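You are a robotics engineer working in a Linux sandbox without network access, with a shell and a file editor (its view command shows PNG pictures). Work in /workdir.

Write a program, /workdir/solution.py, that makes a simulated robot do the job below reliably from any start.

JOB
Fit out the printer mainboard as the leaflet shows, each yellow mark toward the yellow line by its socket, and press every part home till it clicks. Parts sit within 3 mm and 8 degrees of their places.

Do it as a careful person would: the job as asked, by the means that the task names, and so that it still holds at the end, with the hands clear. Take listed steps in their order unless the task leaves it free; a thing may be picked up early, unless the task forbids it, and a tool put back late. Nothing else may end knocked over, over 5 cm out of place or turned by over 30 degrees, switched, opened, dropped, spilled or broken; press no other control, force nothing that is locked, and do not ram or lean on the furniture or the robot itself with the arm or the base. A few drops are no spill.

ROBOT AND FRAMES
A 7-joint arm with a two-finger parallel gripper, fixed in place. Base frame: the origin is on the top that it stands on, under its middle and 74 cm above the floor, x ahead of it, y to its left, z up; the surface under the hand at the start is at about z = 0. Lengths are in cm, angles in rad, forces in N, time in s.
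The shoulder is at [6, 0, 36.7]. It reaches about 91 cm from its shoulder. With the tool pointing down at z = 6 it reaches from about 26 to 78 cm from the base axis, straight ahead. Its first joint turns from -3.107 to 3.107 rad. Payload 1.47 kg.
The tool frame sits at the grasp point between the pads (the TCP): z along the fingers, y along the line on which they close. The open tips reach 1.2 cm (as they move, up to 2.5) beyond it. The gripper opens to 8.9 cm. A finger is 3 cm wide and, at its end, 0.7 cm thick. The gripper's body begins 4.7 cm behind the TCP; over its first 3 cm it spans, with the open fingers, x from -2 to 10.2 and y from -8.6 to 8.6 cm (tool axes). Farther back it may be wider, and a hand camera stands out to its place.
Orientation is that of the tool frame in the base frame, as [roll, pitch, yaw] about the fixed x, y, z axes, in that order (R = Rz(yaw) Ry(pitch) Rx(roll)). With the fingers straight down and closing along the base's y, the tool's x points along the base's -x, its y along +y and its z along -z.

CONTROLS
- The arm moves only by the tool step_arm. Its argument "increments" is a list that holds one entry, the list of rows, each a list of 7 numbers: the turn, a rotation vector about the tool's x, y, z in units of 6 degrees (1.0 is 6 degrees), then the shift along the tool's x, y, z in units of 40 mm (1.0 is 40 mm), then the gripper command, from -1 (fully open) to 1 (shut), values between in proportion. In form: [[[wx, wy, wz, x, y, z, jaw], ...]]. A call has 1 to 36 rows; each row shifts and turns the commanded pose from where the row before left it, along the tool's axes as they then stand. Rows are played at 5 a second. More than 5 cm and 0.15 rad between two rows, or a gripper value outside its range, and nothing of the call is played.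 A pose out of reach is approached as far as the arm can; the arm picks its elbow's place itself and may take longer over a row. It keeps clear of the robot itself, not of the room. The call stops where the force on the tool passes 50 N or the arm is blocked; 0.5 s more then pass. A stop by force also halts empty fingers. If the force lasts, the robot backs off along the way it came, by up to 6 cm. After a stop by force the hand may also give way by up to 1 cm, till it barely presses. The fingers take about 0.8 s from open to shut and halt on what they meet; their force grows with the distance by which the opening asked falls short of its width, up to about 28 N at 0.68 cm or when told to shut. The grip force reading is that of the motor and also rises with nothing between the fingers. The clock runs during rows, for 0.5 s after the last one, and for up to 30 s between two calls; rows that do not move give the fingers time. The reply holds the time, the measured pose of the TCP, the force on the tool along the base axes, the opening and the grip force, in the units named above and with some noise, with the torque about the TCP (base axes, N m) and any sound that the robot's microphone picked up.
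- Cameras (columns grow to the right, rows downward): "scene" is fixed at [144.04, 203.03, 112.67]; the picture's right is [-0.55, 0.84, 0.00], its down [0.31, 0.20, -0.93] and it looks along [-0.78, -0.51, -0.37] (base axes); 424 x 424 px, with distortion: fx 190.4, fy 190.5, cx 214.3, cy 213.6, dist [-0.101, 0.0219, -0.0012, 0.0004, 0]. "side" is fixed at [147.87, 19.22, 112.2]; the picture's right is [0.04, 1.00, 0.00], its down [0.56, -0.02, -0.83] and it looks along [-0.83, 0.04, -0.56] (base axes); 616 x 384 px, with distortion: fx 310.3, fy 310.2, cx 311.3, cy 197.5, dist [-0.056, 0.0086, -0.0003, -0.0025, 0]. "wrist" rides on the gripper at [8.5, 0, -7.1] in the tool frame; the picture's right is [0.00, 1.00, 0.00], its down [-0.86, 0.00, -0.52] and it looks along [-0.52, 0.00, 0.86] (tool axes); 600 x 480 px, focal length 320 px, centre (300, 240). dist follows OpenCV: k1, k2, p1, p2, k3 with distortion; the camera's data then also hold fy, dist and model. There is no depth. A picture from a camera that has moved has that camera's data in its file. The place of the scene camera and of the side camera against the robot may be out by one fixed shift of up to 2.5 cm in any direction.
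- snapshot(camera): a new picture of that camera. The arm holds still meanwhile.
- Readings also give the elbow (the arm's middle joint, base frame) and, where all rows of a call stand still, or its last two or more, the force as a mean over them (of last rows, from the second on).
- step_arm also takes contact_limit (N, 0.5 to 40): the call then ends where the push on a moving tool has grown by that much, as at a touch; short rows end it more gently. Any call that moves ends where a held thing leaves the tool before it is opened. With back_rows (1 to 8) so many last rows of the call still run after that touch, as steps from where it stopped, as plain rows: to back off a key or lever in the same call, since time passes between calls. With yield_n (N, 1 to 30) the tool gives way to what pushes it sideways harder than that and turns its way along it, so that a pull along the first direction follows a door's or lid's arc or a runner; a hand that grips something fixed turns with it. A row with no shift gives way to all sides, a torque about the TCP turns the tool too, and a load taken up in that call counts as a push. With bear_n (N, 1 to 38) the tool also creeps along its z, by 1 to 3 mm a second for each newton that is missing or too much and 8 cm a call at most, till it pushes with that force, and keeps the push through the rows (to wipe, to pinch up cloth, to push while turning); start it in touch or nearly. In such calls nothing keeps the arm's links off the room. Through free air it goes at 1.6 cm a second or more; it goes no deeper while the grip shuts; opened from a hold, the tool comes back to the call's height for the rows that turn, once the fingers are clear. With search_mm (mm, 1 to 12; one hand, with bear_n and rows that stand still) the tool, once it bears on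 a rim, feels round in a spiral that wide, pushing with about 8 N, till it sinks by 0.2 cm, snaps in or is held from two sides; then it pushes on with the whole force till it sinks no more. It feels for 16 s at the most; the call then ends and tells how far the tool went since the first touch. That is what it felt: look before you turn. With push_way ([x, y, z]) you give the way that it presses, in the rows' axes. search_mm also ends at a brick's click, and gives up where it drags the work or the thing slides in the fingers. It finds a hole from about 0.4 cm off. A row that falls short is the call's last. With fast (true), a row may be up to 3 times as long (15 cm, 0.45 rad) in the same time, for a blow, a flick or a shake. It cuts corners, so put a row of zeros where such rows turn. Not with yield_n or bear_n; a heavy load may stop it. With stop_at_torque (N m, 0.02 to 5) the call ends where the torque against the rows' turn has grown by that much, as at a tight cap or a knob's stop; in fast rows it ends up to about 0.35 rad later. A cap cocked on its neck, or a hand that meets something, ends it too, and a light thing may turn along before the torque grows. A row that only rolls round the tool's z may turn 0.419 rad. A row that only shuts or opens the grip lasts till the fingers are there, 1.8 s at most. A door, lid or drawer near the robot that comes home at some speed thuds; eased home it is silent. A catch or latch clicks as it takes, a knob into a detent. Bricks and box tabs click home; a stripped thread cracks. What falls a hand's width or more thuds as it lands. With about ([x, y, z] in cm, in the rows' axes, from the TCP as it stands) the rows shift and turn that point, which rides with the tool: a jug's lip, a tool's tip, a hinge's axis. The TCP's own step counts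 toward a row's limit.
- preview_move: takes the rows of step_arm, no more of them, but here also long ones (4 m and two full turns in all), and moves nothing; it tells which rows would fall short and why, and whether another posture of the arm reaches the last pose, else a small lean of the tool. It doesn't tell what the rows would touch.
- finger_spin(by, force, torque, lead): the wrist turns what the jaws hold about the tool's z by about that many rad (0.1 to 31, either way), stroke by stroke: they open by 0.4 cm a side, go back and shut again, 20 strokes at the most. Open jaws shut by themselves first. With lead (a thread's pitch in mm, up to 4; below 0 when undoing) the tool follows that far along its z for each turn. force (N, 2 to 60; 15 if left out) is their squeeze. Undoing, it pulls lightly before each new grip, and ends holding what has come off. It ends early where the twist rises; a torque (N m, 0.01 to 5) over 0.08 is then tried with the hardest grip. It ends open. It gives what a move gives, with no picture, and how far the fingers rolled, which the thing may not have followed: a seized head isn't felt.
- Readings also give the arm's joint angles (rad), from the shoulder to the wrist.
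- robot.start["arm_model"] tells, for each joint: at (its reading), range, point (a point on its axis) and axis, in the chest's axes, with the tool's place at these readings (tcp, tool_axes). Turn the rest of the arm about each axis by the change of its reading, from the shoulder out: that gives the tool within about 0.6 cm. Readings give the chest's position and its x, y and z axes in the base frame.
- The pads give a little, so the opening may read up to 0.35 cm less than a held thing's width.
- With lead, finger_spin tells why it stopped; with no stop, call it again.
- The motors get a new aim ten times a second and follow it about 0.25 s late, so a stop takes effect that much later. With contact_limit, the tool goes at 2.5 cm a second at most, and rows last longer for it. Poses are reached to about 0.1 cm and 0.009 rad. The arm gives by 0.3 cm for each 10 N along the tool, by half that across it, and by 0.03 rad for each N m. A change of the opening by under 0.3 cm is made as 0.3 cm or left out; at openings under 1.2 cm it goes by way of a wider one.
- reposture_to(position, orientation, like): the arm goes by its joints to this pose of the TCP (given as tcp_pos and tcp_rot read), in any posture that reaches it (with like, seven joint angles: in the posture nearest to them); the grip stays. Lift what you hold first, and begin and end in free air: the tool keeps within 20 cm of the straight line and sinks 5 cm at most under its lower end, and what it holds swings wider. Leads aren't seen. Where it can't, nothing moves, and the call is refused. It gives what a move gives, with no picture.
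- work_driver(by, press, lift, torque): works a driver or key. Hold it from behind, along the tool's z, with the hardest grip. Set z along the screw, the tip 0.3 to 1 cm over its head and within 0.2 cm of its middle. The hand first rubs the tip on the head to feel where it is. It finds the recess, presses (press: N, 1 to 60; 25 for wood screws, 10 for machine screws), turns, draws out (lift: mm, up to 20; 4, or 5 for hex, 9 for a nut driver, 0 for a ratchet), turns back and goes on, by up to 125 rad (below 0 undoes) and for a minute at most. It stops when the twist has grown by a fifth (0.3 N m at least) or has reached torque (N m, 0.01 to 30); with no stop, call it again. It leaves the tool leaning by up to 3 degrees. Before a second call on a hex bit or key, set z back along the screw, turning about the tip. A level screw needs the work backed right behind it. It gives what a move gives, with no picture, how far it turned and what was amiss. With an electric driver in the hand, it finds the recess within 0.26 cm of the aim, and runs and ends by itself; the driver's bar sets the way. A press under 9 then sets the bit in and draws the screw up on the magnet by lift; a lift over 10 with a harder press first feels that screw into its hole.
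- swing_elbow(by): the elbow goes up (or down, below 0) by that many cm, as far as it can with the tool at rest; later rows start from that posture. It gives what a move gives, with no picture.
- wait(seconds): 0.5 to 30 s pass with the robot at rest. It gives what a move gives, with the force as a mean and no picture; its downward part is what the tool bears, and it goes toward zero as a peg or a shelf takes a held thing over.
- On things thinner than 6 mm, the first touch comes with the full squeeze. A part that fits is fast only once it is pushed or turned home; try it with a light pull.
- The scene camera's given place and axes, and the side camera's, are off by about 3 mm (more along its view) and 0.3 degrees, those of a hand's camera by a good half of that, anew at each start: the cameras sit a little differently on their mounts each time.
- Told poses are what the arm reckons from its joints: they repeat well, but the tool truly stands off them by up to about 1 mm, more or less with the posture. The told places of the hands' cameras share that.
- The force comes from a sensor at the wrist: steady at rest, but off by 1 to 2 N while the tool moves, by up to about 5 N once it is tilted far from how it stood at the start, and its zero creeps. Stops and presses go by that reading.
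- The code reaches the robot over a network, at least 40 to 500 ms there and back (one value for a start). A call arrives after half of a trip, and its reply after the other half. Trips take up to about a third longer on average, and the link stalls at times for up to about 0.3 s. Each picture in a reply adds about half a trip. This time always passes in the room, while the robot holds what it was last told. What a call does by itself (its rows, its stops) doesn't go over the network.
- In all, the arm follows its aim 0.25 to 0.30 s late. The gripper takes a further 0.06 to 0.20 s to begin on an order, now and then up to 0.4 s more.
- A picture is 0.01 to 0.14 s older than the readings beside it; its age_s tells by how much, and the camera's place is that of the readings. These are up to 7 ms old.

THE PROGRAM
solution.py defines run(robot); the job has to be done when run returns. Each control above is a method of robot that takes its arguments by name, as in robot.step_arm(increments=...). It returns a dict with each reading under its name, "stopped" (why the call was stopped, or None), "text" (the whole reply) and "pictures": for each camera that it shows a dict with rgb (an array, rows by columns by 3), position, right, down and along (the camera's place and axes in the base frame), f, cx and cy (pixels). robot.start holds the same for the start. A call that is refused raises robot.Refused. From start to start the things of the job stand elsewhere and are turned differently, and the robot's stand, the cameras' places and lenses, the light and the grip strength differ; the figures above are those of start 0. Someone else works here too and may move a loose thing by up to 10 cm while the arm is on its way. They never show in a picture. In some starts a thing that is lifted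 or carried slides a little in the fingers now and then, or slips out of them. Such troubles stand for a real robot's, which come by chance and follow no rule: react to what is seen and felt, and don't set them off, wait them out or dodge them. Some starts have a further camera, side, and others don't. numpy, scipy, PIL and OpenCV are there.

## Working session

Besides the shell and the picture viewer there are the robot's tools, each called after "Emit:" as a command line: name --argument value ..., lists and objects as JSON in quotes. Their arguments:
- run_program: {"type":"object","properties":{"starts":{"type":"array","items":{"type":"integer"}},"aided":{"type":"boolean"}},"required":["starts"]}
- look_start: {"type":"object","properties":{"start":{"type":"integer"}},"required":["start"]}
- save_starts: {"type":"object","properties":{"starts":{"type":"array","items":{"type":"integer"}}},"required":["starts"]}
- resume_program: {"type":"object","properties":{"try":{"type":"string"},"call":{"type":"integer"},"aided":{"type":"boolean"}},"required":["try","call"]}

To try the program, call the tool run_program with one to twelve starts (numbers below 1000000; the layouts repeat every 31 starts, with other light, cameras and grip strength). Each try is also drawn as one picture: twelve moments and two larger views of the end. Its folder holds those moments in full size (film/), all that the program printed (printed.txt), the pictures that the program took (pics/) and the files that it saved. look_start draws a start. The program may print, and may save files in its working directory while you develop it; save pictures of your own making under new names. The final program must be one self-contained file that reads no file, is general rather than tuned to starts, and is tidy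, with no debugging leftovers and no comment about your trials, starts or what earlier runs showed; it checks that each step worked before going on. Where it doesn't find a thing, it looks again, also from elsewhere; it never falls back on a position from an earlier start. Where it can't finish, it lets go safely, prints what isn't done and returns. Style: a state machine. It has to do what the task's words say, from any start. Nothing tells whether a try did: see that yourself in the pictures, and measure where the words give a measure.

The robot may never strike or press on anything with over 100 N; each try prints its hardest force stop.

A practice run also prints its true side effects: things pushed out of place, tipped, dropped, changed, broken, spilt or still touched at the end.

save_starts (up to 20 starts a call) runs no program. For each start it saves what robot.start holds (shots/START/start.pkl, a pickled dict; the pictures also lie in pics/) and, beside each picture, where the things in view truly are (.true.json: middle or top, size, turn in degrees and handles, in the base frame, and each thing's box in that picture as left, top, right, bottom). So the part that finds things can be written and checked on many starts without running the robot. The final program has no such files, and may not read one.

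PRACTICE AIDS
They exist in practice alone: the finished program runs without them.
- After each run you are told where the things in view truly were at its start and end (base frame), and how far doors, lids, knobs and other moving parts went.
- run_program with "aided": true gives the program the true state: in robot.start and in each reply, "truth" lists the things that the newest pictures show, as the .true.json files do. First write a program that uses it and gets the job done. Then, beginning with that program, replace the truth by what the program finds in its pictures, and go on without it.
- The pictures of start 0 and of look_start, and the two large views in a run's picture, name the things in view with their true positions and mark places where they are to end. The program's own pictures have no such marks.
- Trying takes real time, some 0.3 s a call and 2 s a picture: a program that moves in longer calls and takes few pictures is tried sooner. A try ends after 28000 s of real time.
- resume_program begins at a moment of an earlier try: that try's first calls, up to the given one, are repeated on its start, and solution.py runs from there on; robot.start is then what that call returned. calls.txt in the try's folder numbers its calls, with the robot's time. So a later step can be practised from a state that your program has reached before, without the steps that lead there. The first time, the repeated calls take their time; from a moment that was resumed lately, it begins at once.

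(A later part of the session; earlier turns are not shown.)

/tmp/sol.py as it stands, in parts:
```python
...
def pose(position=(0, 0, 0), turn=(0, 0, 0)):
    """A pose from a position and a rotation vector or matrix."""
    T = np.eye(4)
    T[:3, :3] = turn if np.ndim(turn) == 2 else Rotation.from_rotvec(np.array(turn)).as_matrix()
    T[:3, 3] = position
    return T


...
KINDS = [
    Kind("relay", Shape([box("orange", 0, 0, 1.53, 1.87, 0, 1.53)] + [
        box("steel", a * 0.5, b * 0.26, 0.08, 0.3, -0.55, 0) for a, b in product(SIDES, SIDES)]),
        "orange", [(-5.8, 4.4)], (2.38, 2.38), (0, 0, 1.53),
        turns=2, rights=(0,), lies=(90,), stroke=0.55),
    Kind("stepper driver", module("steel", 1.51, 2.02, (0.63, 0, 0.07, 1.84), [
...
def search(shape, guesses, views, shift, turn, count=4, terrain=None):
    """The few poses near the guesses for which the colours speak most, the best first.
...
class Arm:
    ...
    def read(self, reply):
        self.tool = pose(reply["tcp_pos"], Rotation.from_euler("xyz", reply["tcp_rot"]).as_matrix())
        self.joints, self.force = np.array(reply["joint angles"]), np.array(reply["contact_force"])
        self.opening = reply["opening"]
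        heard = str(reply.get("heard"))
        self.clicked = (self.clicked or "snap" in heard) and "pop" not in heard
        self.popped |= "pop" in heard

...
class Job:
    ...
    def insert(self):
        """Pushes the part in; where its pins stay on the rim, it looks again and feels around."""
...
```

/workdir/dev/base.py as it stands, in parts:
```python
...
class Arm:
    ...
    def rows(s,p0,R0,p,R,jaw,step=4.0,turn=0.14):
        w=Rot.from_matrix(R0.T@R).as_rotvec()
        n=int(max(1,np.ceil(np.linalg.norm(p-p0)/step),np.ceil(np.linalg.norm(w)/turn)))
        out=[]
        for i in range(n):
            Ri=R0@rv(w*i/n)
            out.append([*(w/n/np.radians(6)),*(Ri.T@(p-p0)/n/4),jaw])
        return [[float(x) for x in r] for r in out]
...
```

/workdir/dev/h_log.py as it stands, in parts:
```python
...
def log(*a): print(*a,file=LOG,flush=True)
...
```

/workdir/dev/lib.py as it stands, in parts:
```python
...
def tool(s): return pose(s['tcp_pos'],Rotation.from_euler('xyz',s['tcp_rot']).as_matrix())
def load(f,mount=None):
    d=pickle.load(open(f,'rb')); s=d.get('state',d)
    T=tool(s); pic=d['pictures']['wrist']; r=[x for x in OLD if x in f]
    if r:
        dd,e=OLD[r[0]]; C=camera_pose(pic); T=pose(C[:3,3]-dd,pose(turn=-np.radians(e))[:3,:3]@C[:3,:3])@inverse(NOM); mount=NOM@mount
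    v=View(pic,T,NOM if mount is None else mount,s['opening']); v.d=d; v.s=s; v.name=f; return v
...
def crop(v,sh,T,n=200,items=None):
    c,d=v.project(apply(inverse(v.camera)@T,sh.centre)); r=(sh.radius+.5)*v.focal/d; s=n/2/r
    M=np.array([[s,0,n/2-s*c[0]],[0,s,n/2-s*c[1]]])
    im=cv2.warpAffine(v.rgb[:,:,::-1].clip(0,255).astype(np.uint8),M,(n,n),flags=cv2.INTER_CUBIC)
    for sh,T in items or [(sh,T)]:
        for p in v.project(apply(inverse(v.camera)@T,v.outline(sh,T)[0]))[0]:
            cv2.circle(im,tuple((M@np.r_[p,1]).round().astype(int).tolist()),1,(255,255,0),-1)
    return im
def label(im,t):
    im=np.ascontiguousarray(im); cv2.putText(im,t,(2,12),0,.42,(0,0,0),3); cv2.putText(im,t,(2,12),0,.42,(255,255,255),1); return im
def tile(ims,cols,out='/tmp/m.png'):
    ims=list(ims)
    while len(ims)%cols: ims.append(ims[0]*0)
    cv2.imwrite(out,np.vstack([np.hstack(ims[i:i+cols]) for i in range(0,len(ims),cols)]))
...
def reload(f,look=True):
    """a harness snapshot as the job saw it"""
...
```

View /tmp/m.png

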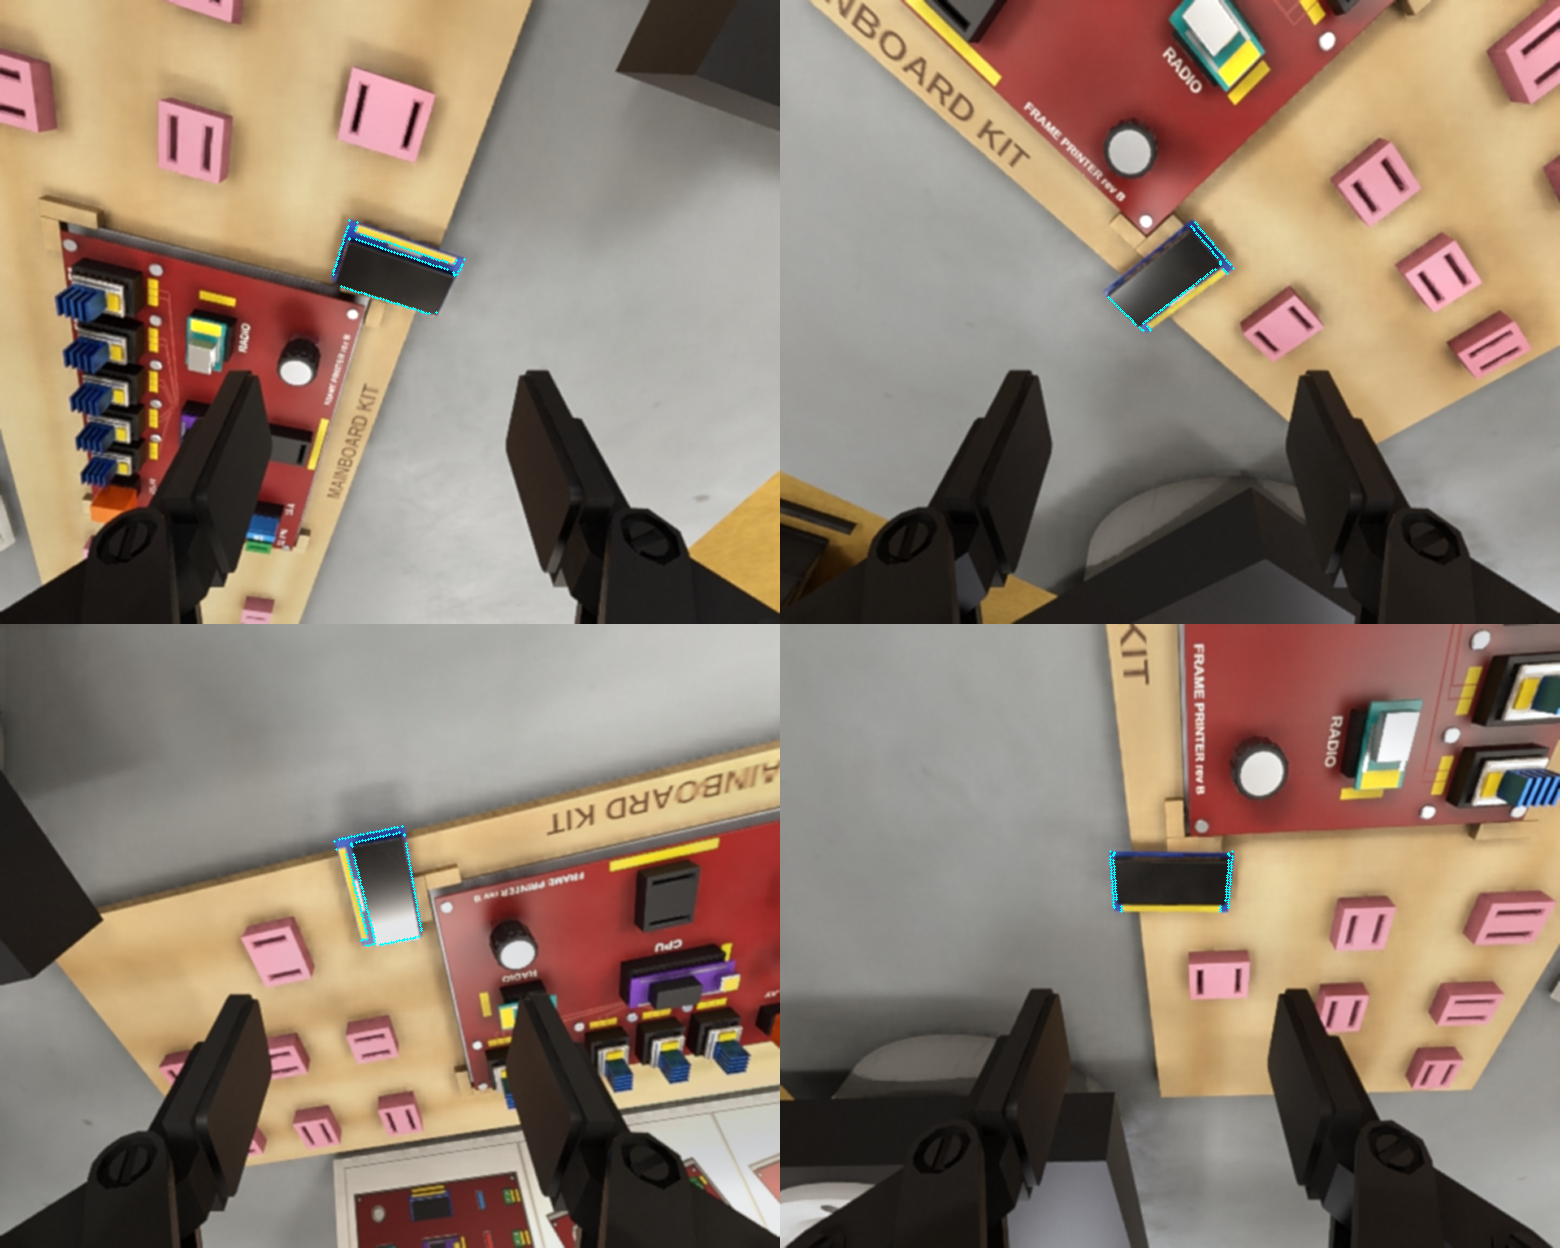

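```bash
cd /workdir && cat > dev/grips.py <<'E'
import re,sys,glob
for d in sys.argv[1:]:
    L=open(d+'/log.txt').read().split('\n')
    for i,l in enumerate(L):
        if l.startswith('> grip'):
            j=i+1; rows=[]
            while not L[j].startswith('>'):
                m=re.search(r'#(\d+) \w+ t\d+ \[(.*?)\] F \[(.*?)\] o ([\d.]+)',L[j])
                if m: rows.append((int(m[1]),[float(x) for x in m[2].split()],[float(x) for x in m[3].split(',')],float(m[4]),'stopped' in L[j]))
                j+=1
            if not rows: continue
            F=[r[2][2]-rows[0][2][2] for r in rows]
            if max(F)>2.5 or 'lift' not in L[j]:
                k=i
                while 'plan' not in L[k]: k-=1
                print(d[5:],l[7:22],'#%d'%rows[0][0],re.search(r'lean.*?w \S+',L[k])[0],' '.join('%.2f/%.0f/%.1f%s'%(r[1][2],f,r[3],'!'*r[4]) for r,f in zip(rows,F)),L[j][2:8])
E
python3 dev/grips.py runs/020_* runs/017_*; grep -c "^> grip" runs/020_*/log.txt
```

```text
020_start15 (4, 'stepper dr #445 lean -0 0 w 1.25 8.12/0/2.2 5.86/-0/2.2 5.51/0/2.2 5.60/3/1.2 lift (
020_start15 (9, 'red fuse') #994 lean 68 -22 w 1.88 6.33/0/2.9 4.10/0/2.9 3.93/2/2.9 3.95/3/1.9 lift (
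020_start15 (11, 'screen mo #1227 lean -4 0 w 4.94 7.26/0/6.0 5.16/2/6.0 5.11/7/6.0 4.98/1/0.0! 5.03/0/1.0 locate
020_start15 (11, 'screen mo #1255 lean -1 0 w 4.94 7.45/0/6.0 5.32/0/6.0 5.06/0/6.0 5.06/6/5.0 lift (
020_start15 (14, 'terminal  #1555 lean 68 -23 w 1.46 6.76/0/2.4 4.41/0/2.4 4.26/0/2.4 4.14/4/1.6 lift (
020_start19 (1, 'stepper dr #189 lean 0 0 w 2.78 6.46/0/3.8 4.27/0/3.8 3.94/0/3.8 4.25/4/0.9 lift (
020_start19 (1, 'stepper dr #207 lean -7 -7 w 2.75 6.38/0/3.8 4.19/0/3.8 3.85/-0/3.8 4.21/7/1.1 lift (
020_start19 (5, 'stepper dr #530 lean 3 5 w 1.25 6.69/0/2.3 4.87/-0/2.3! locate
020_start19 (9, 'red fuse') #1161 lean -0 -0 w 2.40 7.80/0/3.0 5.67/0/3.0 5.35/-1/3.0 5.53/2/0.0 5.56/5/0.5 locate
020_start19 (9, 'red fuse') #1184 lean -0 -0 w 2.27 7.78/0/3.3 5.59/0/3.3 5.37/0/3.3 5.50/4/0.0 5.53/5/1.0 locate
020_start19 (9, 'red fuse') #1207 lean -0 -0 w 2.36 7.80/0/3.3 5.54/0/3.3 5.28/0/3.3 5.48/5/0.0 5.53/1/1.0 locate
020_start22 (0, 'relay') cp #69 lean 57 -23 w 1.87 7.39/0/2.8 5.18/0/2.8 4.91/0/2.8 4.87/3/1.9 lift (
020_start28 (1, 'stepper dr #286 lean 71 -30 w 1.25 4.93/0/2.3 2.73/-0/2.3 2.59/6/2.3 2.57/2/1.3 lift (
020_start4 (1, 'stepper dr #133 lean 0 0 w 1.25 8.04/0/2.2 5.89/0/2.2 5.57/0/2.2 5.68/3/1.2 lift (
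020_start4 (12, 'terminal  #1251 lean 59 -38 w 1.46 6.62/0/2.4 4.50/4/2.4 4.38/7/2.4 4.37/7/1.5 lift (
020_start6 (10, 'menu whee #1043 lean 8 75 w 1.80 5.61/0/2.8 5.08/0/2.8 locate
020_start6 (14, 'terminal  #1675 lean -53 38 w 1.46 8.34/0/2.4 6.02/-0/2.4 5.93/6/2.4 5.89/5/1.5 lift (
020_start8 (8, 'blue fuse' #842 lean 45 -45 w 1.88 6.77/0/2.9 4.67/0/2.9 4.32/0/2.9 4.42/3/1.9 lift (
020_start8 (11, 'screen mo #1181 lean -20 -0 w 5.37 5.33/0/6.4 3.24/1/6.4 3.00/0/6.4 3.33/10/1.6! 3.32/0/2.6 locate
017_start11 (0, 'relay') cp #39 lean 0 -0 w 1.53 7.73/0/2.5 5.62/-0/2.5 5.22/0/2.5 5.22/0/1.6 carry 
017_start11 (1, 'stepper dr #65 lean 0 0 w 1.25 8.14/0/2.2 5.96/-0/2.2 5.66/-0/2.2 5.63/0/1.2 carry 
017_start11 (2, 'stepper dr #92 lean -0 0 w 1.25 8.20/0/2.2 5.93/-0/2.2 5.60/-0/2.2 5.60/-0/1.2 carry 
017_start11 (3, 'stepper dr #119 lean 0 -0 w 1.25 8.17/0/2.2 6.00/0/2.2 5.58/-0/2.2 5.57/0/1.2 carry 
017_start11 (4, 'stepper dr #143 lean 0 -0 w 1.25 8.16/0/2.2 6.00/0/2.2 5.57/-0/2.2 5.59/0/1.2 carry 
017_start11 (5, 'stepper dr #170 lean 7 7 w 1.25 8.22/0/2.2 6.03/-0/2.2 5.63/-1/2.2 5.65/-0/1.2 carry 
017_start11 (6, 'radio modu #198 lean -0 0 w 1.01 7.93/0/2.0 5.85/0/2.0 5.42/1/2.0 5.49/0/1.0 carry 
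017_start11 (7, 'processor  #224 lean -0 0 w 1.14 7.96/0/2.0 5.91/0/2.0 5.42/-0/2.0 5.44/0/1.2 carry 
017_start11 (8, 'blue fuse' #248 lean -0 -0 w 0.56 7.67/0/1.6 5.61/0/1.6 5.21/0/1.6 5.22/0/0.6 carry 
017_start11 (9, 'red fuse') #272 lean -0 -0 w 0.56 7.62/0/1.6 5.54/-0/1.6 5.22/-0/1.6 5.21/-0/0.6 carry 
017_start11 (10, 'menu whee #316 lean 7 8 w 1.80 5.59/0/2.8 3.24/-0/2.8 2.83/-1/2.8 2.85/-0/1.8 carry 
017_start11 (11, 'screen mo #374 lean -0 0 w 2.23 7.96/0/3.2 5.80/-0/3.2 5.47/-0/3.2 5.52/1/2.2 carry 
017_start11 (12, 'terminal  #400 lean -0 -0 w 1.19 7.74/0/2.2 5.58/-0/2.2 5.16/-0/2.2 5.17/0/1.3 carry 
017_start11 (13, 'terminal  #423 lean -0 -0 w 1.19 7.73/0/2.2 5.66/0/2.2 5.19/0/2.2 5.21/0/1.2 carry 
017_start11 (14, 'terminal  #448 lean 0 -0 w 1.19 7.69/0/2.2 5.64/0/2.2 5.24/0/2.2 5.22/0/1.2 carry 
017_start12 (0, 'relay') cp #39 lean -0 -0 w 1.53 7.78/0/2.5 5.65/-0/2.5 5.25/-0/2.5 5.25/-0/1.6 carry 
017_start12 (1, 'stepper dr #65 lean -0 0 w 1.25 8.14/0/2.2 6.01/0/2.2 5.62/0/2.2 5.63/0/1.2 carry 
017_start12 (2, 'stepper dr #91 lean -0 -0 w 1.25 8.12/0/2.2 5.98/-0/2.2 5.60/-0/2.2 5.60/0/1.2 carry 
017_start12 (3, 'stepper dr #117 lean -0 -0 w 1.25 8.21/0/2.2 5.95/-1/2.2 5.60/-1/2.2 5.59/-0/1.2 carry 
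017_start12 (4, 'stepper dr #143 lean 0 -0 w 1.25 8.15/0/2.2 6.04/0/2.2 5.62/0/2.2 5.60/0/1.2 carry 
017_start12 (5, 'stepper dr #169 lean -0 -0 w 0.93 8.02/0/2.0 5.77/-0/2.0 5.39/-0/2.0 5.39/-0/0.9 carry 
017_start12 (6, 'radio modu #198 lean -0 0 w 1.01 8.01/0/2.0 5.86/-0/2.0 5.51/-1/2.0 5.54/0/1.1 carry 
017_start12 (7, 'processor  #225 lean 0 -0 w 1.14 7.96/0/2.0 5.85/-0/2.0 5.49/0/2.0 5.51/0/1.2 carry 
017_start12 (8, 'blue fuse' #246 lean -0 -0 w 0.56 7.72/0/1.6 5.61/-0/1.6 5.15/0/1.6 5.17/0/0.6 carry 
017_start12 (9, 'red fuse') #268 lean 0 -0 w 0.56 7.70/0/1.6 5.62/0/1.6 5.20/-0/1.6 5.21/-0/0.6 carry 
017_start12 (10, 'menu whee #310 lean 7 8 w 1.80 5.40/0/2.8 3.34/1/2.8 2.97/1/2.8 2.94/1/1.8 carry 
017_start12 (11, 'screen mo #342 lean 0 -0 w 2.23 7.97/0/3.2 5.85/0/3.2 5.41/0/3.2 5.44/0/2.2 carry 
017_start12 (12, 'terminal  #366 lean -8 -8 w 1.19 7.87/0/2.2 5.75/0/2.2 5.38/0/2.2 5.35/0/1.2 carry 
017_start12 (13, 'terminal  #391 lean -0 -0 w 1.19 7.73/0/2.2 5.62/0/2.2 5.27/0/2.2 5.27/0/1.2 carry 
017_start12 (14, 'terminal  #414 lean -0 -0 w 1.19 7.71/0/2.2 5.64/0/2.2 5.25/-0/2.2 5.25/0/1.2 carry 
017_start13 (0, 'relay') cp #39 lean 0 -0 w 1.53 7.76/0/2.5 5.65/0/2.5 5.19/-0/2.5 5.21/0/1.6 carry 
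017_start13 (1, 'stepper dr #66 lean 0 0 w 1.25 8.06/0/2.2 6.00/0/2.2 5.55/0/2.2 5.63/2/1.2 carry 
017_start13 (2, 'stepper dr #93 lean -0 0 w 1.25 8.12/0/2.2 6.01/0/2.2 5.59/0/2.2 5.61/2/1.2 carry 
017_start13 (3, 'stepper dr #117 lean 0 0 w 1.25 8.07/0/2.2 5.99/0/2.2 5.57/0/2.2 5.57/1/1.2 carry 
017_start13 (4, 'stepper dr #142 lean 0 0 w 0.93 7.89/0/2.0 5.74/0/2.0 5.42/0/2.0 5.41/-0/0.9 carry 
017_start13 (5, 'stepper dr #171 lean -0 0 w 0.93 7.91/0/2.0 5.83/0/2.0 5.39/0/2.0 5.36/0/0.9 carry 
017_start13 (6, 'radio modu #195 lean 0 0 w 1.01 7.96/0/2.0 5.83/0/2.0 5.54/0/2.0 5.53/0/1.0 carry 
017_start13 (7, 'processor  #218 lean 0 -0 w 1.14 7.91/0/2.0 5.87/-0/2.0 5.47/0/2.0 5.47/0/1.2 carry 
017_start13 (8, 'blue fuse' #241 lean 0 0 w 0.56 7.77/0/1.6 5.57/-0/1.6 5.16/-0/1.6 5.16/-0/0.6 carry 
017_start13 (9, 'red fuse') #264 lean -0 0 w 0.56 7.63/0/1.6 5.57/0/1.6 5.24/0/1.6 5.21/0/0.6 carry 
017_start14 (0, 'relay') cp #39 lean 8 7 w 1.53 7.86/0/2.5 5.68/0/2.5 5.29/0/2.5 5.32/0/1.6 carry 
017_start14 (1, 'stepper dr #65 lean -0 0 w 1.25 8.10/0/2.2 5.99/-0/2.2 5.58/0/2.2 5.56/0/1.2 carry 
017_start14 (2, 'stepper dr #92 lean 0 -0 w 1.25 8.13/0/2.2 5.96/-0/2.2 5.66/-0/2.2 5.66/-0/1.2 carry 
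017_start14 (3, 'stepper dr #119 lean 0 -0 w 1.25 8.13/0/2.2 6.00/-0/2.2 5.58/0/2.2 5.61/1/1.2 carry 
017_start14 (4, 'stepper dr #147 lean 0 0 w 0.93 7.97/0/2.0 5.77/-0/2.0 5.46/-0/2.0 5.45/-0/1.0 carry 
017_start14 (5, 'stepper dr #172 lean 0 0 w 1.25 8.11/0/2.2 5.96/0/2.2 5.61/-0/2.2 5.60/0/1.2 carry 
017_start14 (6, 'radio modu #199 lean 0 0 w 1.01 8.00/0/2.0 5.92/-0/2.0 5.52/-0/2.0 5.53/-0/1.0 carry 
017_start14 (7, 'processor  #223 lean -0 -0 w 1.14 7.99/0/2.0 5.85/-1/2.0 5.53/-1/2.0 5.50/-1/1.2 carry 
017_start14 (8, 'blue fuse' #248 lean 0 0 w 0.56 7.70/0/1.6 5.55/-0/1.6 5.25/0/1.6 5.22/0/0.6 carry 
017_start14 (9, 'red fuse') #271 lean -0 0 w 0.56 7.65/0/1.6 5.65/0/1.6 5.18/0/1.6 5.17/0/0.6 carry 
017_start14 (10, 'menu whee #312 lean 0 0 w 1.80 5.25/0/2.8 3.16/-0/2.8 2.70/0/2.8 2.81/2/1.8 carry 
017_start14 (11, 'screen mo #339 lean 0 0 w 2.23 7.92/0/3.3 5.80/0/3.3 5.50/0/3.3 5.51/0/2.2 carry 
017_start14 (12, 'terminal  #366 lean 0 0 w 1.19 7.79/0/2.2 5.60/-0/2.2 5.28/0/2.2 5.22/-0/1.2 carry 
017_start14 (13, 'terminal  #387 lean 23 22 w 1.46 7.93/0/2.6 5.81/0/2.6 5.50/0/2.6 5.44/0/1.5 carry 
017_start14 (14, 'terminal  #411 lean 8 8 w 1.19 7.81/0/2.2 5.73/0/2.2 5.36/0/2.2 5.35/0/1.2 carry 
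017_start16 (0, 'relay') cp #39 lean 0 -0 w 1.53 7.78/0/2.5 5.72/0/2.5 5.23/0/2.5 5.25/0/1.6 carry 
017_start16 (1, 'stepper dr #65 lean 0 0 w 1.25 8.02/0/2.2 6.08/0/2.2 5.64/0/2.2 5.64/0/1.3 carry 
017_start16 (2, 'stepper dr #93 lean 0 -0 w 1.25 8.04/0/2.2 6.00/-0/2.2 5.60/-0/2.2 5.60/-0/1.2 carry 
017_start16 (3, 'stepper dr #121 lean -0 -0 w 1.25 8.08/0/2.2 5.96/-0/2.2 5.55/-0/2.2 5.54/0/1.2 carry 
017_start16 (4, 'stepper dr #147 lean 0 0 w 1.25 8.13/0/2.2 6.02/-0/2.2 5.65/-0/2.2 5.68/0/1.2 carry 
017_start16 (5, 'stepper dr #174 lean -0 -0 w 1.25 8.09/0/2.2 5.95/0/2.2 5.60/0/2.2 5.62/-0/1.2 carry 
017_start16 (5, 'stepper dr #202 lean 44 -38 w 2.02 7.03/0/2.6 4.98/0/2.6 4.54/-0/2.6 4.54/0/2.0 carry 
017_start16 (5, 'stepper dr #237 lean -8 -7 w 0.93 7.63/0/1.9 5.56/0/1.9 5.13/0/1.9 5.14/0/1.0 carry 
017_start16 (6, 'radio modu #261 lean 0 0 w 1.01 7.91/0/2.0 5.90/0/2.0 5.42/0/2.0 5.46/1/1.0 carry 
017_start16 (7, 'processor  #286 lean 0 -0 w 1.14 8.03/0/2.0 5.85/-0/2.0 5.51/-0/2.0 5.48/-0/1.2 carry 
017_start16 (8, 'blue fuse' #308 lean 0 0 w 0.56 7.65/0/1.6 5.63/0/1.6 5.19/0/1.6 5.17/0/0.6 carry 
017_start16 (9, 'red fuse') #333 lean -0 0 w 0.56 7.75/0/1.6 5.61/-1/1.6 5.24/-0/1.6 5.24/0/0.6 carry 
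017_start16 (10, 'menu whee #375 lean 0 0 w 1.80 5.25/0/2.8 3.15/-0/2.8 2.70/0/2.8 2.69/-0/1.7 carry 
017_start16 (11, 'screen mo #400 lean 0 -0 w 2.23 7.99/0/3.2 5.86/0/3.2 5.44/0/3.2 5.48/2/2.2 carry 
017_start16 (12, 'terminal  #425 lean -0 0 w 1.19 7.83/0/2.2 5.55/-0/2.2 5.19/-1/2.2 5.19/-0/1.2 carry 
017_start16 (13, 'terminal  #449 lean -0 -0 w 1.19 7.79/0/2.2 5.67/1/2.2 5.26/0/2.2 5.24/0/1.2 carry 
017_start16 (14, 'terminal  #472 lean 0 0 w 1.19 7.76/0/2.2 5.62/0/2.2 5.29/0/2.2 5.25/-0/1.2 carry 
017_start17 (0, 'relay') cp #39 lean 0 -0 w 1.53 7.73/0/2.5 5.61/0/2.5 5.24/0/2.5 5.23/1/1.6 carry 
017_start17 (1, 'stepper dr #66 lean -0 0 w 1.25 8.09/0/2.2 5.99/-0/2.2 5.61/0/2.2 5.63/0/1.2 carry 
017_start17 (2, 'stepper dr #91 lean 0 -0 w 1.25 8.10/0/2.2 6.03/0/2.2 5.61/0/2.2 5.61/1/1.2 carry 
017_start17 (3, 'stepper dr #115 lean 0 -0 w 1.25 8.07/0/2.2 6.00/0/2.2 5.65/-0/2.2 5.63/-0/1.2 carry 
017_start17 (4, 'stepper dr #142 lean -0 0 w 0.93 7.90/0/2.0 5.78/-0/2.0 5.43/-0/2.0 5.42/-0/0.9 carry 
017_start17 (5, 'stepper dr #168 lean 0 -0 w 1.25 8.07/0/2.3 6.02/0/2.3 5.58/0/2.3 5.59/0/1.2 carry 
017_start17 (6, 'radio modu #191 lean 0 0 w 1.01 7.96/0/2.0 5.92/0/2.0 5.41/-0/2.0 5.46/0/1.0 carry 
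017_start17 (7, 'processor  #215 lean 0 -0 w 1.14 7.99/0/2.0 5.82/-0/2.0 5.53/0/2.0 5.49/-0/1.2 carry 
017_start17 (8, 'blue fuse' #238 lean 0 0 w 0.56 7.73/0/1.6 5.60/0/1.6 5.20/0/1.6 5.20/0/0.6 carry 
017_start17 (9, 'red fuse') #261 lean -0 0 w 0.56 7.71/0/1.6 5.65/0/1.6 5.19/0/1.6 5.21/0/0.6 carry 
017_start17 (10, 'menu whee #301 lean -22 -23 w 1.80 5.69/0/2.8 3.57/0/2.8 3.22/-0/2.8 3.21/-0/1.8 carry 
017_start17 (11, 'screen mo #327 lean 0 -0 w 2.23 7.96/0/3.2 5.82/-0/3.2 5.45/-0/3.2 5.44/-0/2.2 carry 
017_start17 (12, 'terminal  #351 lean -0 0 w 1.19 7.74/0/2.2 5.64/0/2.2 5.24/0/2.2 5.25/0/1.2 carry 
017_start17 (13, 'terminal  #375 lean 0 -0 w 1.19 7.74/0/2.2 5.66/1/2.2 5.23/1/2.2 5.24/1/1.2 carry 
017_start17 (14, 'terminal  #397 lean 0 0 w 1.19 7.82/0/2.2 5.61/0/2.2 5.28/0/2.2 5.21/-0/1.2 carry 
017_start18 (0, 'relay') cp #39 lean 0 -0 w 1.53 7.73/0/2.5 5.66/0/2.5 5.20/0/2.5 5.20/0/1.6 carry 
017_start18 (1, 'stepper dr #66 lean -0 -0 w 1.25 8.07/0/2.2 5.96/0/2.2 5.56/0/2.2 5.59/0/1.2 carry 
017_start18 (2, 'stepper dr #90 lean 0 -0 w 1.25 8.22/0/2.2 5.94/0/2.2 5.58/0/2.2 5.60/1/1.2 carry 
017_start18 (3, 'stepper dr #116 lean 0 -0 w 1.25 8.21/0/2.2 6.04/1/2.2 5.57/0/2.2 5.68/2/1.2 carry 
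017_start18 (4, 'stepper dr #140 lean 0 -0 w 1.25 8.13/0/2.2 6.00/0/2.2 5.61/0/2.2 5.59/0/1.2 carry 
017_start18 (5, 'stepper dr #164 lean 7 7 w 1.25 8.08/0/2.2 6.11/0/2.2 5.57/0/2.2 5.62/1/1.2 carry 
017_start18 (6, 'radio modu #191 lean -0 -0 w 1.01 7.97/0/2.0 5.92/-1/2.0 5.42/-0/2.0 5.45/-0/1.0 carry 
017_start18 (7, 'processor  #217 lean -0 0 w 1.14 7.95/0/2.0 5.86/0/2.0 5.49/0/2.0 5.48/0/1.2 carry 
017_start18 (8, 'blue fuse' #243 lean -0 -0 w 0.56 7.69/0/1.6 5.60/0/1.6 5.13/0/1.6 5.14/0/0.6 carry 
017_start18 (9, 'red fuse') #269 lean 0 -0 w 0.56 7.67/0/1.6 5.63/0/1.6 5.10/0/1.6 5.20/2/0.6 carry 
017_start18 (10, 'menu whee #311 lean 0 -0 w 1.80 5.22/0/2.8 3.15/0/2.8 2.72/0/2.8 2.72/0/1.8 carry 
017_start18 (11, 'screen mo #338 lean -0 0 w 2.23 7.99/0/3.3 5.86/0/3.3 5.39/0/3.3 5.49/1/2.2 carry 
017_start18 (12, 'terminal  #365 lean -7 -8 w 1.19 7.80/0/2.2 5.80/0/2.2 5.34/-0/2.2 5.33/0/1.2 carry 
017_start18 (13, 'terminal  #388 lean -0 -0 w 1.19 7.65/0/2.2 5.57/0/2.2 5.23/1/2.2 5.22/0/1.2 carry 
017_start18 (14, 'terminal  #413 lean -0 -0 w 1.19 7.73/0/2.2 5.59/0/2.2 5.16/-0/2.2 5.15/-0/1.2 carry 
017_start20 (0, 'relay') cp #39 lean 0 0 w 1.87 7.74/0/2.8 5.63/-0/2.8 5.20/0/2.8 5.22/0/1.9 carry 
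017_start20 (1, 'stepper dr #67 lean 0 0 w 0.93 7.93/0/1.9 5.81/0/1.9 5.37/0/1.9 5.39/1/1.0 carry 
017_start20 (2, 'stepper dr #91 lean 0 0 w 1.25 8.10/0/2.3 6.00/0/2.3 5.63/-0/2.3 5.63/-0/1.2 carry 
017_start20 (3, 'stepper dr #115 lean -0 -0 w 1.25 8.06/0/2.2 5.96/-0/2.2 5.63/0/2.2 5.64/0/1.2 carry 
017_start20 (4, 'stepper dr #142 lean 0 0 w 1.25 8.07/0/2.2 5.98/0/2.2 5.62/-0/2.2 5.63/-0/1.2 carry 
017_start20 (5, 'stepper dr #167 lean 0 0 w 1.25 8.04/0/2.2 5.95/-0/2.2 5.63/-0/2.2 5.63/0/1.2 carry 
017_start20 (6, 'radio modu #192 lean 0 0 w 1.01 7.98/0/2.0 5.91/-1/2.0 5.42/-1/2.0 5.45/-1/1.1 carry 
017_start20 (7, 'processor  #217 lean 0 -0 w 1.14 8.02/0/2.0 5.83/0/2.0 5.49/0/2.0 5.48/0/1.2 carry 
017_start20 (8, 'blue fuse' #241 lean 0 0 w 0.56 7.65/0/1.6 5.60/1/1.6 5.15/0/1.6 5.23/2/0.6 carry 
017_start20 (9, 'red fuse') #264 lean -0 0 w 0.56 7.74/0/1.6 5.64/-1/1.6 5.19/-0/1.6 5.18/-0/0.6 carry 
017_start20 (10, 'menu whee #312 lean 0 -0 w 1.80 5.28/0/2.8 3.19/0/2.8 2.75/0/2.8 2.75/0/1.8 carry 
017_start20 (11, 'screen mo #360 lean -0 -0 w 2.23 7.89/0/3.2 5.88/-0/3.2 5.43/-0/3.2 5.44/1/2.2 carry 
017_start20 (12, 'terminal  #385 lean 8 7 w 1.46 7.93/0/2.5 5.86/-0/2.5 5.36/-1/2.5 5.42/0/1.5 carry 
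017_start20 (13, 'terminal  #410 lean 0 0 w 1.46 7.70/0/2.5 5.60/0/2.5 5.23/0/2.5 5.21/0/1.5 carry 
017_start20 (14, 'terminal  #437 lean 0 0 w 1.19 7.74/0/2.2 5.64/0/2.2 5.26/0/2.2 5.24/0/1.2 carry 
017_start21 (0, 'relay') cp #39 lean -0 0 w 1.53 7.78/0/2.5 5.64/0/2.5 5.22/0/2.5 5.23/-0/1.6 carry 
017_start21 (1, 'stepper dr #65 lean 0 0 w 1.25 8.08/0/2.2 6.01/-0/2.2 5.57/0/2.2 5.58/0/1.2 carry 
017_start21 (2, 'stepper dr #89 lean 0 0 w 1.25 8.12/0/2.2 5.98/0/2.2 5.55/-0/2.2 5.61/1/1.3 carry 
017_start21 (3, 'stepper dr #113 lean 0 -0 w 1.25 8.05/0/2.2 5.96/0/2.2 5.60/0/2.2 5.61/0/1.2 carry 
017_start21 (4, 'stepper dr #138 lean -0 -0 w 1.25 8.09/0/2.2 6.00/-0/2.2 5.59/-0/2.2 5.60/-0/1.2 carry 
017_start21 (5, 'stepper dr #163 lean 0 0 w 1.25 8.12/0/2.2 5.95/0/2.2 5.65/0/2.2 5.56/0/1.2 carry 
017_start21 (6, 'radio modu #188 lean 0 0 w 1.01 7.92/0/2.0 5.82/-0/2.0 5.45/-0/2.0 5.46/0/1.0 carry 
017_start21 (7, 'processor  #214 lean 0 -0 w 1.14 7.96/0/2.0 5.79/0/2.0 5.54/0/2.0 5.52/0/1.2 carry 
017_start21 (8, 'blue fuse' #237 lean 0 0 w 0.56 7.65/0/1.6 5.63/0/1.6 5.16/0/1.6 5.15/0/0.6 carry 
017_start21 (9, 'red fuse') #260 lean -0 0 w 0.56 7.71/0/1.6 5.56/0/1.6 5.22/0/1.6 5.20/0/0.6 carry 
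017_start21 (10, 'menu whee #302 lean -8 -8 w 1.80 5.43/0/2.8 3.29/-0/2.8 2.85/0/2.8 2.85/-0/1.8 carry 
017_start21 (11, 'screen mo #328 lean 0 -0 w 2.23 7.99/0/3.2 5.83/-0/3.2 5.50/0/3.2 5.51/1/2.2 carry 
017_start21 (12, 'terminal  #351 lean -0 0 w 1.19 7.66/0/2.2 5.61/0/2.2 5.24/0/2.2 5.23/0/1.2 carry 
017_start21 (13, 'terminal  #373 lean 0 0 w 1.19 7.67/0/2.2 5.61/0/2.2 5.19/0/2.2 5.19/0/1.2 carry 
017_start21 (14, 'terminal  #397 lean 8 8 w 1.19 7.84/0/2.2 5.78/-0/2.2 5.36/0/2.2 5.31/-0/1.2 carry 
017_start22 (0, 'relay') cp #39 lean 0 -0 w 1.53 7.84/0/2.5 5.61/-0/2.5 5.20/-0/2.5 5.22/-0/1.6 carry 
017_start22 (1, 'stepper dr #66 lean 0 0 w 1.25 8.17/0/2.2 6.05/-0/2.2 5.60/-0/2.2 5.60/-0/1.2 carry 
017_start22 (2, 'stepper dr #90 lean 0 0 w 1.25 8.04/0/2.2 5.96/0/2.2 5.61/0/2.2 5.60/0/1.2 carry 
017_start22 (3, 'stepper dr #115 lean 0 -0 w 1.25 8.10/0/2.2 6.04/-0/2.2 5.60/0/2.2 5.61/0/1.2 carry 
017_start22 (4, 'stepper dr #141 lean -0 0 w 1.25 8.09/0/2.2 6.01/0/2.2 5.59/0/2.2 5.59/0/1.2 carry 
017_start22 (5, 'stepper dr #167 lean -0 0 w 1.25 8.14/0/2.2 6.00/0/2.2 5.59/0/2.2 5.59/0/1.2 carry 
017_start22 (6, 'radio modu #193 lean 0 0 w 1.01 7.96/0/2.0 5.85/0/2.0 5.49/0/2.0 5.49/0/1.1 carry 
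017_start22 (7, 'processor  #219 lean -0 -0 w 1.14 8.00/0/2.0 5.92/-0/2.0 5.51/-0/2.0 5.50/-0/1.2 carry 
017_start22 (8, 'blue fuse' #242 lean 0 0 w 0.56 7.81/0/1.6 5.54/-0/1.6 5.23/0/1.6 5.20/0/0.6 carry 
017_start22 (9, 'red fuse') #267 lean -0 0 w 0.56 7.74/0/1.6 5.57/-0/1.6 5.25/-0/1.6 5.23/-0/0.6 carry 
017_start22 (10, 'menu whee #309 lean 0 0 w 1.80 6.70/0/2.8 4.62/0/2.8 4.17/0/2.8 4.18/0/1.8 carry 
017_start22 (11, 'screen mo #337 lean 0 0 w 2.23 7.97/0/3.2 5.83/-0/3.2 5.50/0/3.2 5.52/1/2.2 carry 
017_start22 (12, 'terminal  #362 lean -0 0 w 1.19 7.75/0/2.2 5.63/-0/2.2 5.23/-0/2.2 5.26/0/1.2 carry 
017_start22 (13, 'terminal  #386 lean 0 0 w 1.19 7.72/0/2.2 5.65/0/2.2 5.18/0/2.2 5.19/0/1.2 carry 
017_start22 (14, 'terminal  #411 lean 0 0 w 1.19 7.70/0/2.2 5.70/0/2.2 5.22/0/2.2 5.22/0/1.2 carry 
017_start23 (0, 'relay') cp #39 lean 0 -0 w 1.53 7.70/0/2.5 5.66/1/2.5 5.23/0/2.5 5.21/0/1.6 carry 
017_start23 (1, 'stepper dr #76 lean -0 0 w 1.25 8.10/0/2.2 6.06/-0/2.2 5.61/-0/2.2 5.61/-0/1.2 carry 
017_start23 (2, 'stepper dr #100 lean 0 0 w 1.25 8.09/0/2.2 5.97/0/2.2 5.61/0/2.2 5.62/0/1.2 carry 
017_start23 (3, 'stepper dr #125 lean -0 -0 w 1.25 8.06/0/2.2 5.99/-0/2.2 5.57/-1/2.2 5.56/-1/1.2 carry 
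017_start23 (4, 'stepper dr #151 lean 0 0 w 1.25 8.09/0/2.2 5.95/0/2.2 5.66/0/2.2 5.64/-0/1.2 carry 
017_start23 (5, 'stepper dr #178 lean -0 0 w 0.93 7.89/0/2.0 5.78/0/2.0 5.42/0/2.0 5.42/1/0.9 carry 
017_start23 (6, 'radio modu #203 lean 0 0 w 1.01 7.97/0/2.0 5.89/-0/2.0 5.45/-0/2.0 5.45/-0/1.1 carry 
017_start23 (7, 'processor  #228 lean 0 -0 w 1.14 7.98/0/2.0 5.96/0/2.0 5.49/0/2.0 5.47/0/1.2 carry 
017_start23 (8, 'blue fuse' #252 lean 0 0 w 0.56 7.69/0/1.6 5.60/0/1.6 5.20/0/1.6 5.22/0/0.5 carry 
017_start23 (9, 'red fuse') #278 lean -0 0 w 0.56 7.80/0/1.6 5.55/-1/1.6 5.18/-0/1.6 5.17/-0/0.5 carry 
017_start23 (10, 'menu whee #319 lean 0 0 w 1.80 6.63/0/2.8 4.50/-0/2.8 4.13/0/2.8 4.15/0/1.8 carry 
017_start23 (11, 'screen mo #345 lean 0 -0 w 2.23 7.99/0/3.2 5.88/0/3.2 5.42/0/3.2 5.43/1/2.2 carry 
017_start23 (12, 'terminal  #368 lean 0 -0 w 1.46 7.77/0/2.5 5.65/1/2.5 5.21/0/2.5 5.22/1/1.5 carry 
017_start23 (12, 'terminal  #396 lean 58 -22 w 1.46 7.55/0/2.5 5.47/-0/2.4 5.09/0/2.4 5.09/0/1.5 carry 
017_start23 (12, 'terminal  #440 lean -13 8 w 1.46 8.95/0/2.5 6.85/1/2.5 6.41/0/2.5 6.44/0/1.5 carry 
017_start23 (13, 'terminal  #468 lean 15 15 w 1.46 7.90/0/2.5 5.82/0/2.5 5.41/-0/2.5 5.52/0/1.5 carry 
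017_start23 (14, 'terminal  #495 lean 8 8 w 1.19 7.82/0/2.2 5.67/0/2.2 5.38/0/2.2 5.39/1/1.2 carry 
017_start8 (0, 'relay') cp #39 lean 0 -0 w 1.53 7.78/0/2.5 5.65/-0/2.5 5.22/-0/2.5 5.22/-0/1.6 carry 
017_start8 (1, 'stepper dr #65 lean 0 0 w 1.25 8.11/0/2.2 6.03/0/2.2 5.61/0/2.2 5.61/0/1.2 carry 
017_start8 (2, 'stepper dr #93 lean 0 -0 w 1.25 8.07/0/2.2 6.00/-0/2.2 5.58/-0/2.2 5.59/0/1.2 carry 
017_start8 (3, 'stepper dr #118 lean -0 -0 w 1.25 8.07/0/2.2 6.02/0/2.2 5.60/0/2.2 5.63/1/1.2 carry 
017_start8 (4, 'stepper dr #145 lean 0 0 w 1.25 8.05/0/2.2 6.00/-0/2.2 5.59/-0/2.2 5.58/0/1.2 carry 
017_start8 (5, 'stepper dr #169 lean 0 -0 w 1.25 8.11/0/2.2 6.03/-0/2.2 5.63/-0/2.2 5.63/0/1.2 carry 
017_start8 (6, 'radio modu #193 lean 0 -0 w 1.01 7.95/0/1.9 5.89/0/1.9 5.48/0/1.9 5.49/0/1.1 carry 
017_start8 (7, 'processor  #219 lean 0 -0 w 1.14 8.05/0/2.0 5.88/-0/2.0 5.43/-0/2.0 5.47/1/1.2 carry 
017_start8 (8, 'blue fuse' #245 lean 0 0 w 0.56 7.66/0/1.6 5.57/-0/1.6 5.23/0/1.6 5.19/-0/0.6 carry 
017_start8 (9, 'red fuse') #268 lean -0 0 w 0.56 7.67/0/1.6 5.63/-0/1.6 5.19/-0/1.6 5.20/-0/0.6 carry 
017_start8 (10, 'menu whee #307 lean -30 45 w 1.80 5.51/0/2.9 3.51/0/2.9 3.06/0/2.9 3.07/0/1.7 carry 
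017_start8 (10, 'menu whee #340 lean -15 53 w 1.80 6.77/0/2.8 4.70/-0/2.8 4.32/-0/2.8 4.32/-0/1.8 carry 
017_start8 (10, 'menu whee #373 lean -15 60 w 1.80 6.96/0/2.8 4.74/-0/2.8 4.30/-1/2.8 4.32/-0/1.8 carry 
017_start8 (10, 'menu whee #406 lean 68 -23 w 1.80 6.57/0/2.8 4.43/0/2.8 4.03/0/2.8 4.01/0/1.8 carry 
017_start8 (11, 'screen mo #433 lean 0 -0 w 2.23 8.00/0/3.2 5.88/0/3.2 5.44/0/3.2 5.49/0/2.2 carry 
017_start8 (12, 'terminal  #457 lean -0 0 w 1.19 7.73/0/2.2 5.64/0/2.2 5.16/0/2.2 5.17/0/1.2 carry 
017_start8 (13, 'terminal  #480 lean 0 -0 w 1.19 7.73/0/2.2 5.67/1/2.2 5.23/1/2.2 5.16/1/1.2 carry 
017_start8 (14, 'terminal  #504 lean 0 0 w 1.19 7.70/0/2.2 5.56/0/2.2 5.27/0/2.2 5.28/0/1.2 carry 
runs/020_start10/log.txt:51
runs/020_start15/log.txt:50
runs/020_start19/log.txt:59
runs/020_start22/log.txt:40
runs/020_start28/log.txt:44
runs/020_start4/log.txt:46
runs/020_start6/log.txt:51
runs/020_start8/log.txt:51
```

```bash
cd /workdir && cat dev/seg.py; for s in 19 28; do python3 dev/seg.py runs/020_start$s 14 | grep -v "^   #.*\(step\|repo\|wait\)" | grep -v "kit d" | cut -c1-170; done
```

```text
import sys,re
# seg.py run part [from to] : compact log of one part
r,p=sys.argv[1],sys.argv[2]; on=False; out=[]
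for l in open(r+'/log.txt'):
    if l.startswith('>'):
        on=f'({p},' in l
        if on: out.append('\n>'+l.split()[1])
        continue
    if not on: continue
    m=re.match(r'\s+#(\d+) (\w+) t(\d+) (\[.*?\]) F (\[.*?\]) o (\S+) j ((?:\S+ ){7})(.*)',l)
    if m:
        st=[o for o in out if o.startswith('\n>')][-1][2:]
        if st in('insert','press','grip','set_down','let_go') or m.group(8).strip(): out.append(f" #{m.group(1)}{m.group(4)}{m.group(5).replace(',','')}"+(f'o{m.group(6)}' if st=='grip' else '')+m.group(8).strip()[:60])
    elif 'snap' in l: out.append(' '+l.strip().replace(' snap ','s'))
    else: out.append(' |'+l.strip())
s=''.join(out).replace('-0.00','0').replace('0.00','0').replace(' 0.',' .').replace('-0.','-.').replace('[0.','[.').split('\n')
print('\n'.join(s[int(sys.argv[3]):int(sys.argv[4])] if len(sys.argv)>3 else s))

>grip #1722[-27.63 -5.62 7.70][.7 -.8 -.8]o2.24 #1723[-27.64 -5.64 5.53][.7 -.9 -1.4]o2.24 #1724[-27.62 -5.51 5.29][.7 -.8 -1.3]o2.24 #1725[-27.69 -5.57 5.27][.5 -1.0 -1.
>lift
>carry |!! Slipped()
>after_slip
>judge
>approach |plan foam [-27.66 -5.56 2.45] close [ 0 -1  0] tip [1.31 0 -.08] lean 53 -38 w 1.46 [.60 1.00] fall .03 cost 4.52
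>grip #1752[-11.13 -4.31 7.45][1.4 -.5 -1.1]o2.05 #1753[-11.17 -4.31 5.14][.6 -.9 -1.3]o2.05 #1754[-11.19 -4.25 4.87][.7 -.9 -1.4]o2.05 #1755[-11.19 -4.23 4.86][.4 -1.1 -
>lift
>carry |REFUSED reposture_to it found no way there; nothing moved
>insert #1765[-24.79 -5.61 5.66][.9 -1.2 -1.2] #1766[-24.85 -5.53 5.21][.7 -1.0 -1.1] #1767[-24.84 -5.54 4.86][.6 -1.2 -1.5] #1768[-24.84 -5.54 4.66][.5 -.9 -1.5] #1769[-
>let_go #1771[-24.83 -5.56 4.45][.1 -1.2 -.8] #1772[-24.83 -5.56 4.44][.1 -1.1 -1.2] #1773[-24.84 -5.50 13.05][.4 -1.4 -1.1]
>judge
>grip #1790[-27.47 -5.64 7.71][.8 -.5 -1.3]o2.2 #1791[-27.54 -5.62 5.56][.7 -1.0 -1.1]o2.2 #1792[-27.56 -5.60 5.22][.4 -.6 -1.0]o2.2 #1793[-27.60 -5.60 5.23][-.2 -1.1 -1.
>lift
>carry #1796[-18.85 -5.05 9.33][.7 -1.0 -1.1]stopped in row 12: the held thing left the tool; the command |!! Slipped()
>after_slip
>judge
>approach |plan socket [-9.44 -4.41 3.38] close [ 0 -1  0] tip [1.17 0 .02] lean 68 -23 w 1.46 [1.00 1.00] fall 0 cost 3.38
>grip #1816[-15.53 -8.40 6.59][.2 -1.2 -1.6]o2.43 #1817[-15.54 -8.37 4.43][.7 -.8 -1.6]o2.43 #1818[-15.56 -8.36 4.10][.8 -1.5 -1.6]o2.43 #1819[-15.55 -8.37 4.11][.9 -1.7 
>lift
>carry |REFUSED reposture_to it found no way there; nothing moved
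>insert #1829[-7.39 -4.46 6.97][.3 -1.1 -1.1] #1830[-7.39 -4.49 6.44][.1 -2.2 -.5] #1831[-7.37 -4.47 6.30][-2.2 -3.0 2.7] #1832[-7.30 -4.54 6.23][-.3 -2.2 4.6] #1833[-7.2
>let_go #1838[-7.29 -4.44 5.71][.5 -1.7 -.6] #1839[-7.27 -4.40 5.70][.7 -.8 -1.1] #1840[-7.27 -4.35 12.97][-.2 -1.2 -1.8]
>check
>next_part

>grip #1516[-27.64 1.43 7.75][.3 -.5 .3]o2.26 #1517[-27.70 1.48 5.56][.5 -.6 .5]o2.26 #1518[-27.68 1.48 5.16][.5 -.7 .5]o2.26 #1519[-27.69 1.49 5.16][.5 -.8 .6]o1.29
>lift
>carry |!! Slipped()
>after_slip
>judge
>approach |plan socket [-9.37 -4.46 3.40] close [1 0 0] tip [0 .83 .24] lean 67 -22 w 1.19 [1.00 1.00] fall 0 cost 3.01
>grip #1546[-21.00 -2.67 6.53][-.3 -2.1 3.0]o2.18 #1547[-20.96 -2.72 4.31][-.6 -2.1 2.7]o2.18 #1548[-21.02 -2.70 4.07][-.5 -2.0 2.6]o2.18 #1549[-21.01 -2.70 4.06][-.5 -2.
>lift
>carry
>insert #1557[-9.47 -2.64 7.25][.6 -.4 -.3] #1558[-9.43 -2.66 6.72][.2 -.4 -.2] #1559[-9.39 -2.64 6.56][-1.2 -.2 3.6] #1560[-9.46 -2.53 6.50][1.3 -2.1 4.4] #1561[-9.41 -2
>let_go #1564[-9.43 -2.62 6.09][.6 -.5 -.2] #1565[-9.42 -2.61 6.08][.7 -.3 -.4] #1566[-9.36 -2.66 13.02][.4 -.2 -.4]
>check
>next_part
```

```bash
cd /workdir && for s in 19 28; do grep -n "loose\|snap\|found\|^> insert" runs/020_start$s/log.txt | tail -14 | cut -c1-150; done
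```

```text
2810:   #1789 snap 237
2830:   #1801 snap 238
2832:  loose n1 e0.96 c0.90 g1.6 [-16.87 -7.54 2.57] z [0.00 -0.00 -1.00] x [-0.42 -0.91 0.00]
2836:   #1805 snap 239
2841:   #1809 snap 240
2846:   #1813 snap 241
2848:  loose n3 e0.89 c0.70 g6.2 [-17.11 -7.49 1.95] z [0.87 -0.49 -0.00] x [0.00 -0.00 1.00]
2849:  found tilt 90 true 90 err 0.1 green terminal plug
2865:   REFUSED reposture_to it found no way there; nothing moved
2871:   #1828 snap 242
2876:> insert (14, 'terminal plug') cpu680
2885:   #1837 step t3042 [-7.29 -4.44 5.71] F [1.4, -1.4, 13.0] o 1.52 j 0.1 0.6 -0.0 2.0 -0.3 0.9 -0.4  {'heard': 'snap'}
2896:   #1843 snap 243
2900:   #1846 snap 244
2369:   #1508 step t2684 [-9.40 -0.10 6.18] F [-0.6, 0.2, 12.1] o 1.26 j -0.5 0.5 -0.0 2.3 0.0 0.4 1.0  {'heard': 'snap'}
2382:   #1515 snap 221
2403:   #1528 snap 222
2405:  loose n1 e0.94 c0.77 g2.2 [-20.11 -0.91 2.35] z [-0.44 -0.90 0.07] x [0.73 -0.31 0.61]
2406:  loose n1 e0.71 c0.45 g0.3 [-10.31 -0.20 5.24] z [-0.63 0.32 -0.71] x [0.15 0.95 0.29]
2407:  loose n1 e0.97 c0.77 g1.0 [-10.22 4.20 5.60] z [-0.30 0.09 0.95] x [-0.95 0.09 -0.31]
2411:   #1532 snap 223
2417:   #1537 snap 224
2423:   #1542 snap 225
2425:  loose n3 e0.68 c0.66 g5.6 [-20.13 -0.87 2.22] z [-0.41 -0.91 0.00] x [0.91 -0.41 -0.00]
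2426:  found tilt 90 true 90 err 0.1 green terminal plug
2447:   #1556 snap 226
2452:> insert (14, 'terminal plug') cpu429
2459:   #1563 step t2772 [-9.43 -2.62 6.10] F [1.4, -0.5, 7.6] o 1.26 j -0.6 0.6 0.0 2.1 0.5 0.8 0.6  {'heard': 'snap'}
```

```bash
cd /workdir && cat > /tmp/v.py <<'E'
import sys; sys.path.insert(0,'/workdir/dev')
from lib import *
ims=[]
for s,ns in ((19,(238,239,240,241,242)),(28,(222,223,224,225,226))):
    d=pickle.load(open(glob.glob(f'runs/020_start{s}/s{ns[-1]}_*')[0],'rb'))
    for n in ns:
        f=glob.glob(f'runs/020_start{s}/s{n}_*')[0]; v=reload(f)
        T=d['kit']@d['places'][14] if n!=ns[-1] else v.tool@d['held']
        ims.append(label(crop(v,KINDS[8].shape,T,300,items=[(KINDS[8].shape,pose((0,0,-99)))]),f'{s} {n}'))
tile(ims,5)
E
OMP_NUM_THREADS=1 python3 /tmp/v.py
```

```text
(no output)
```

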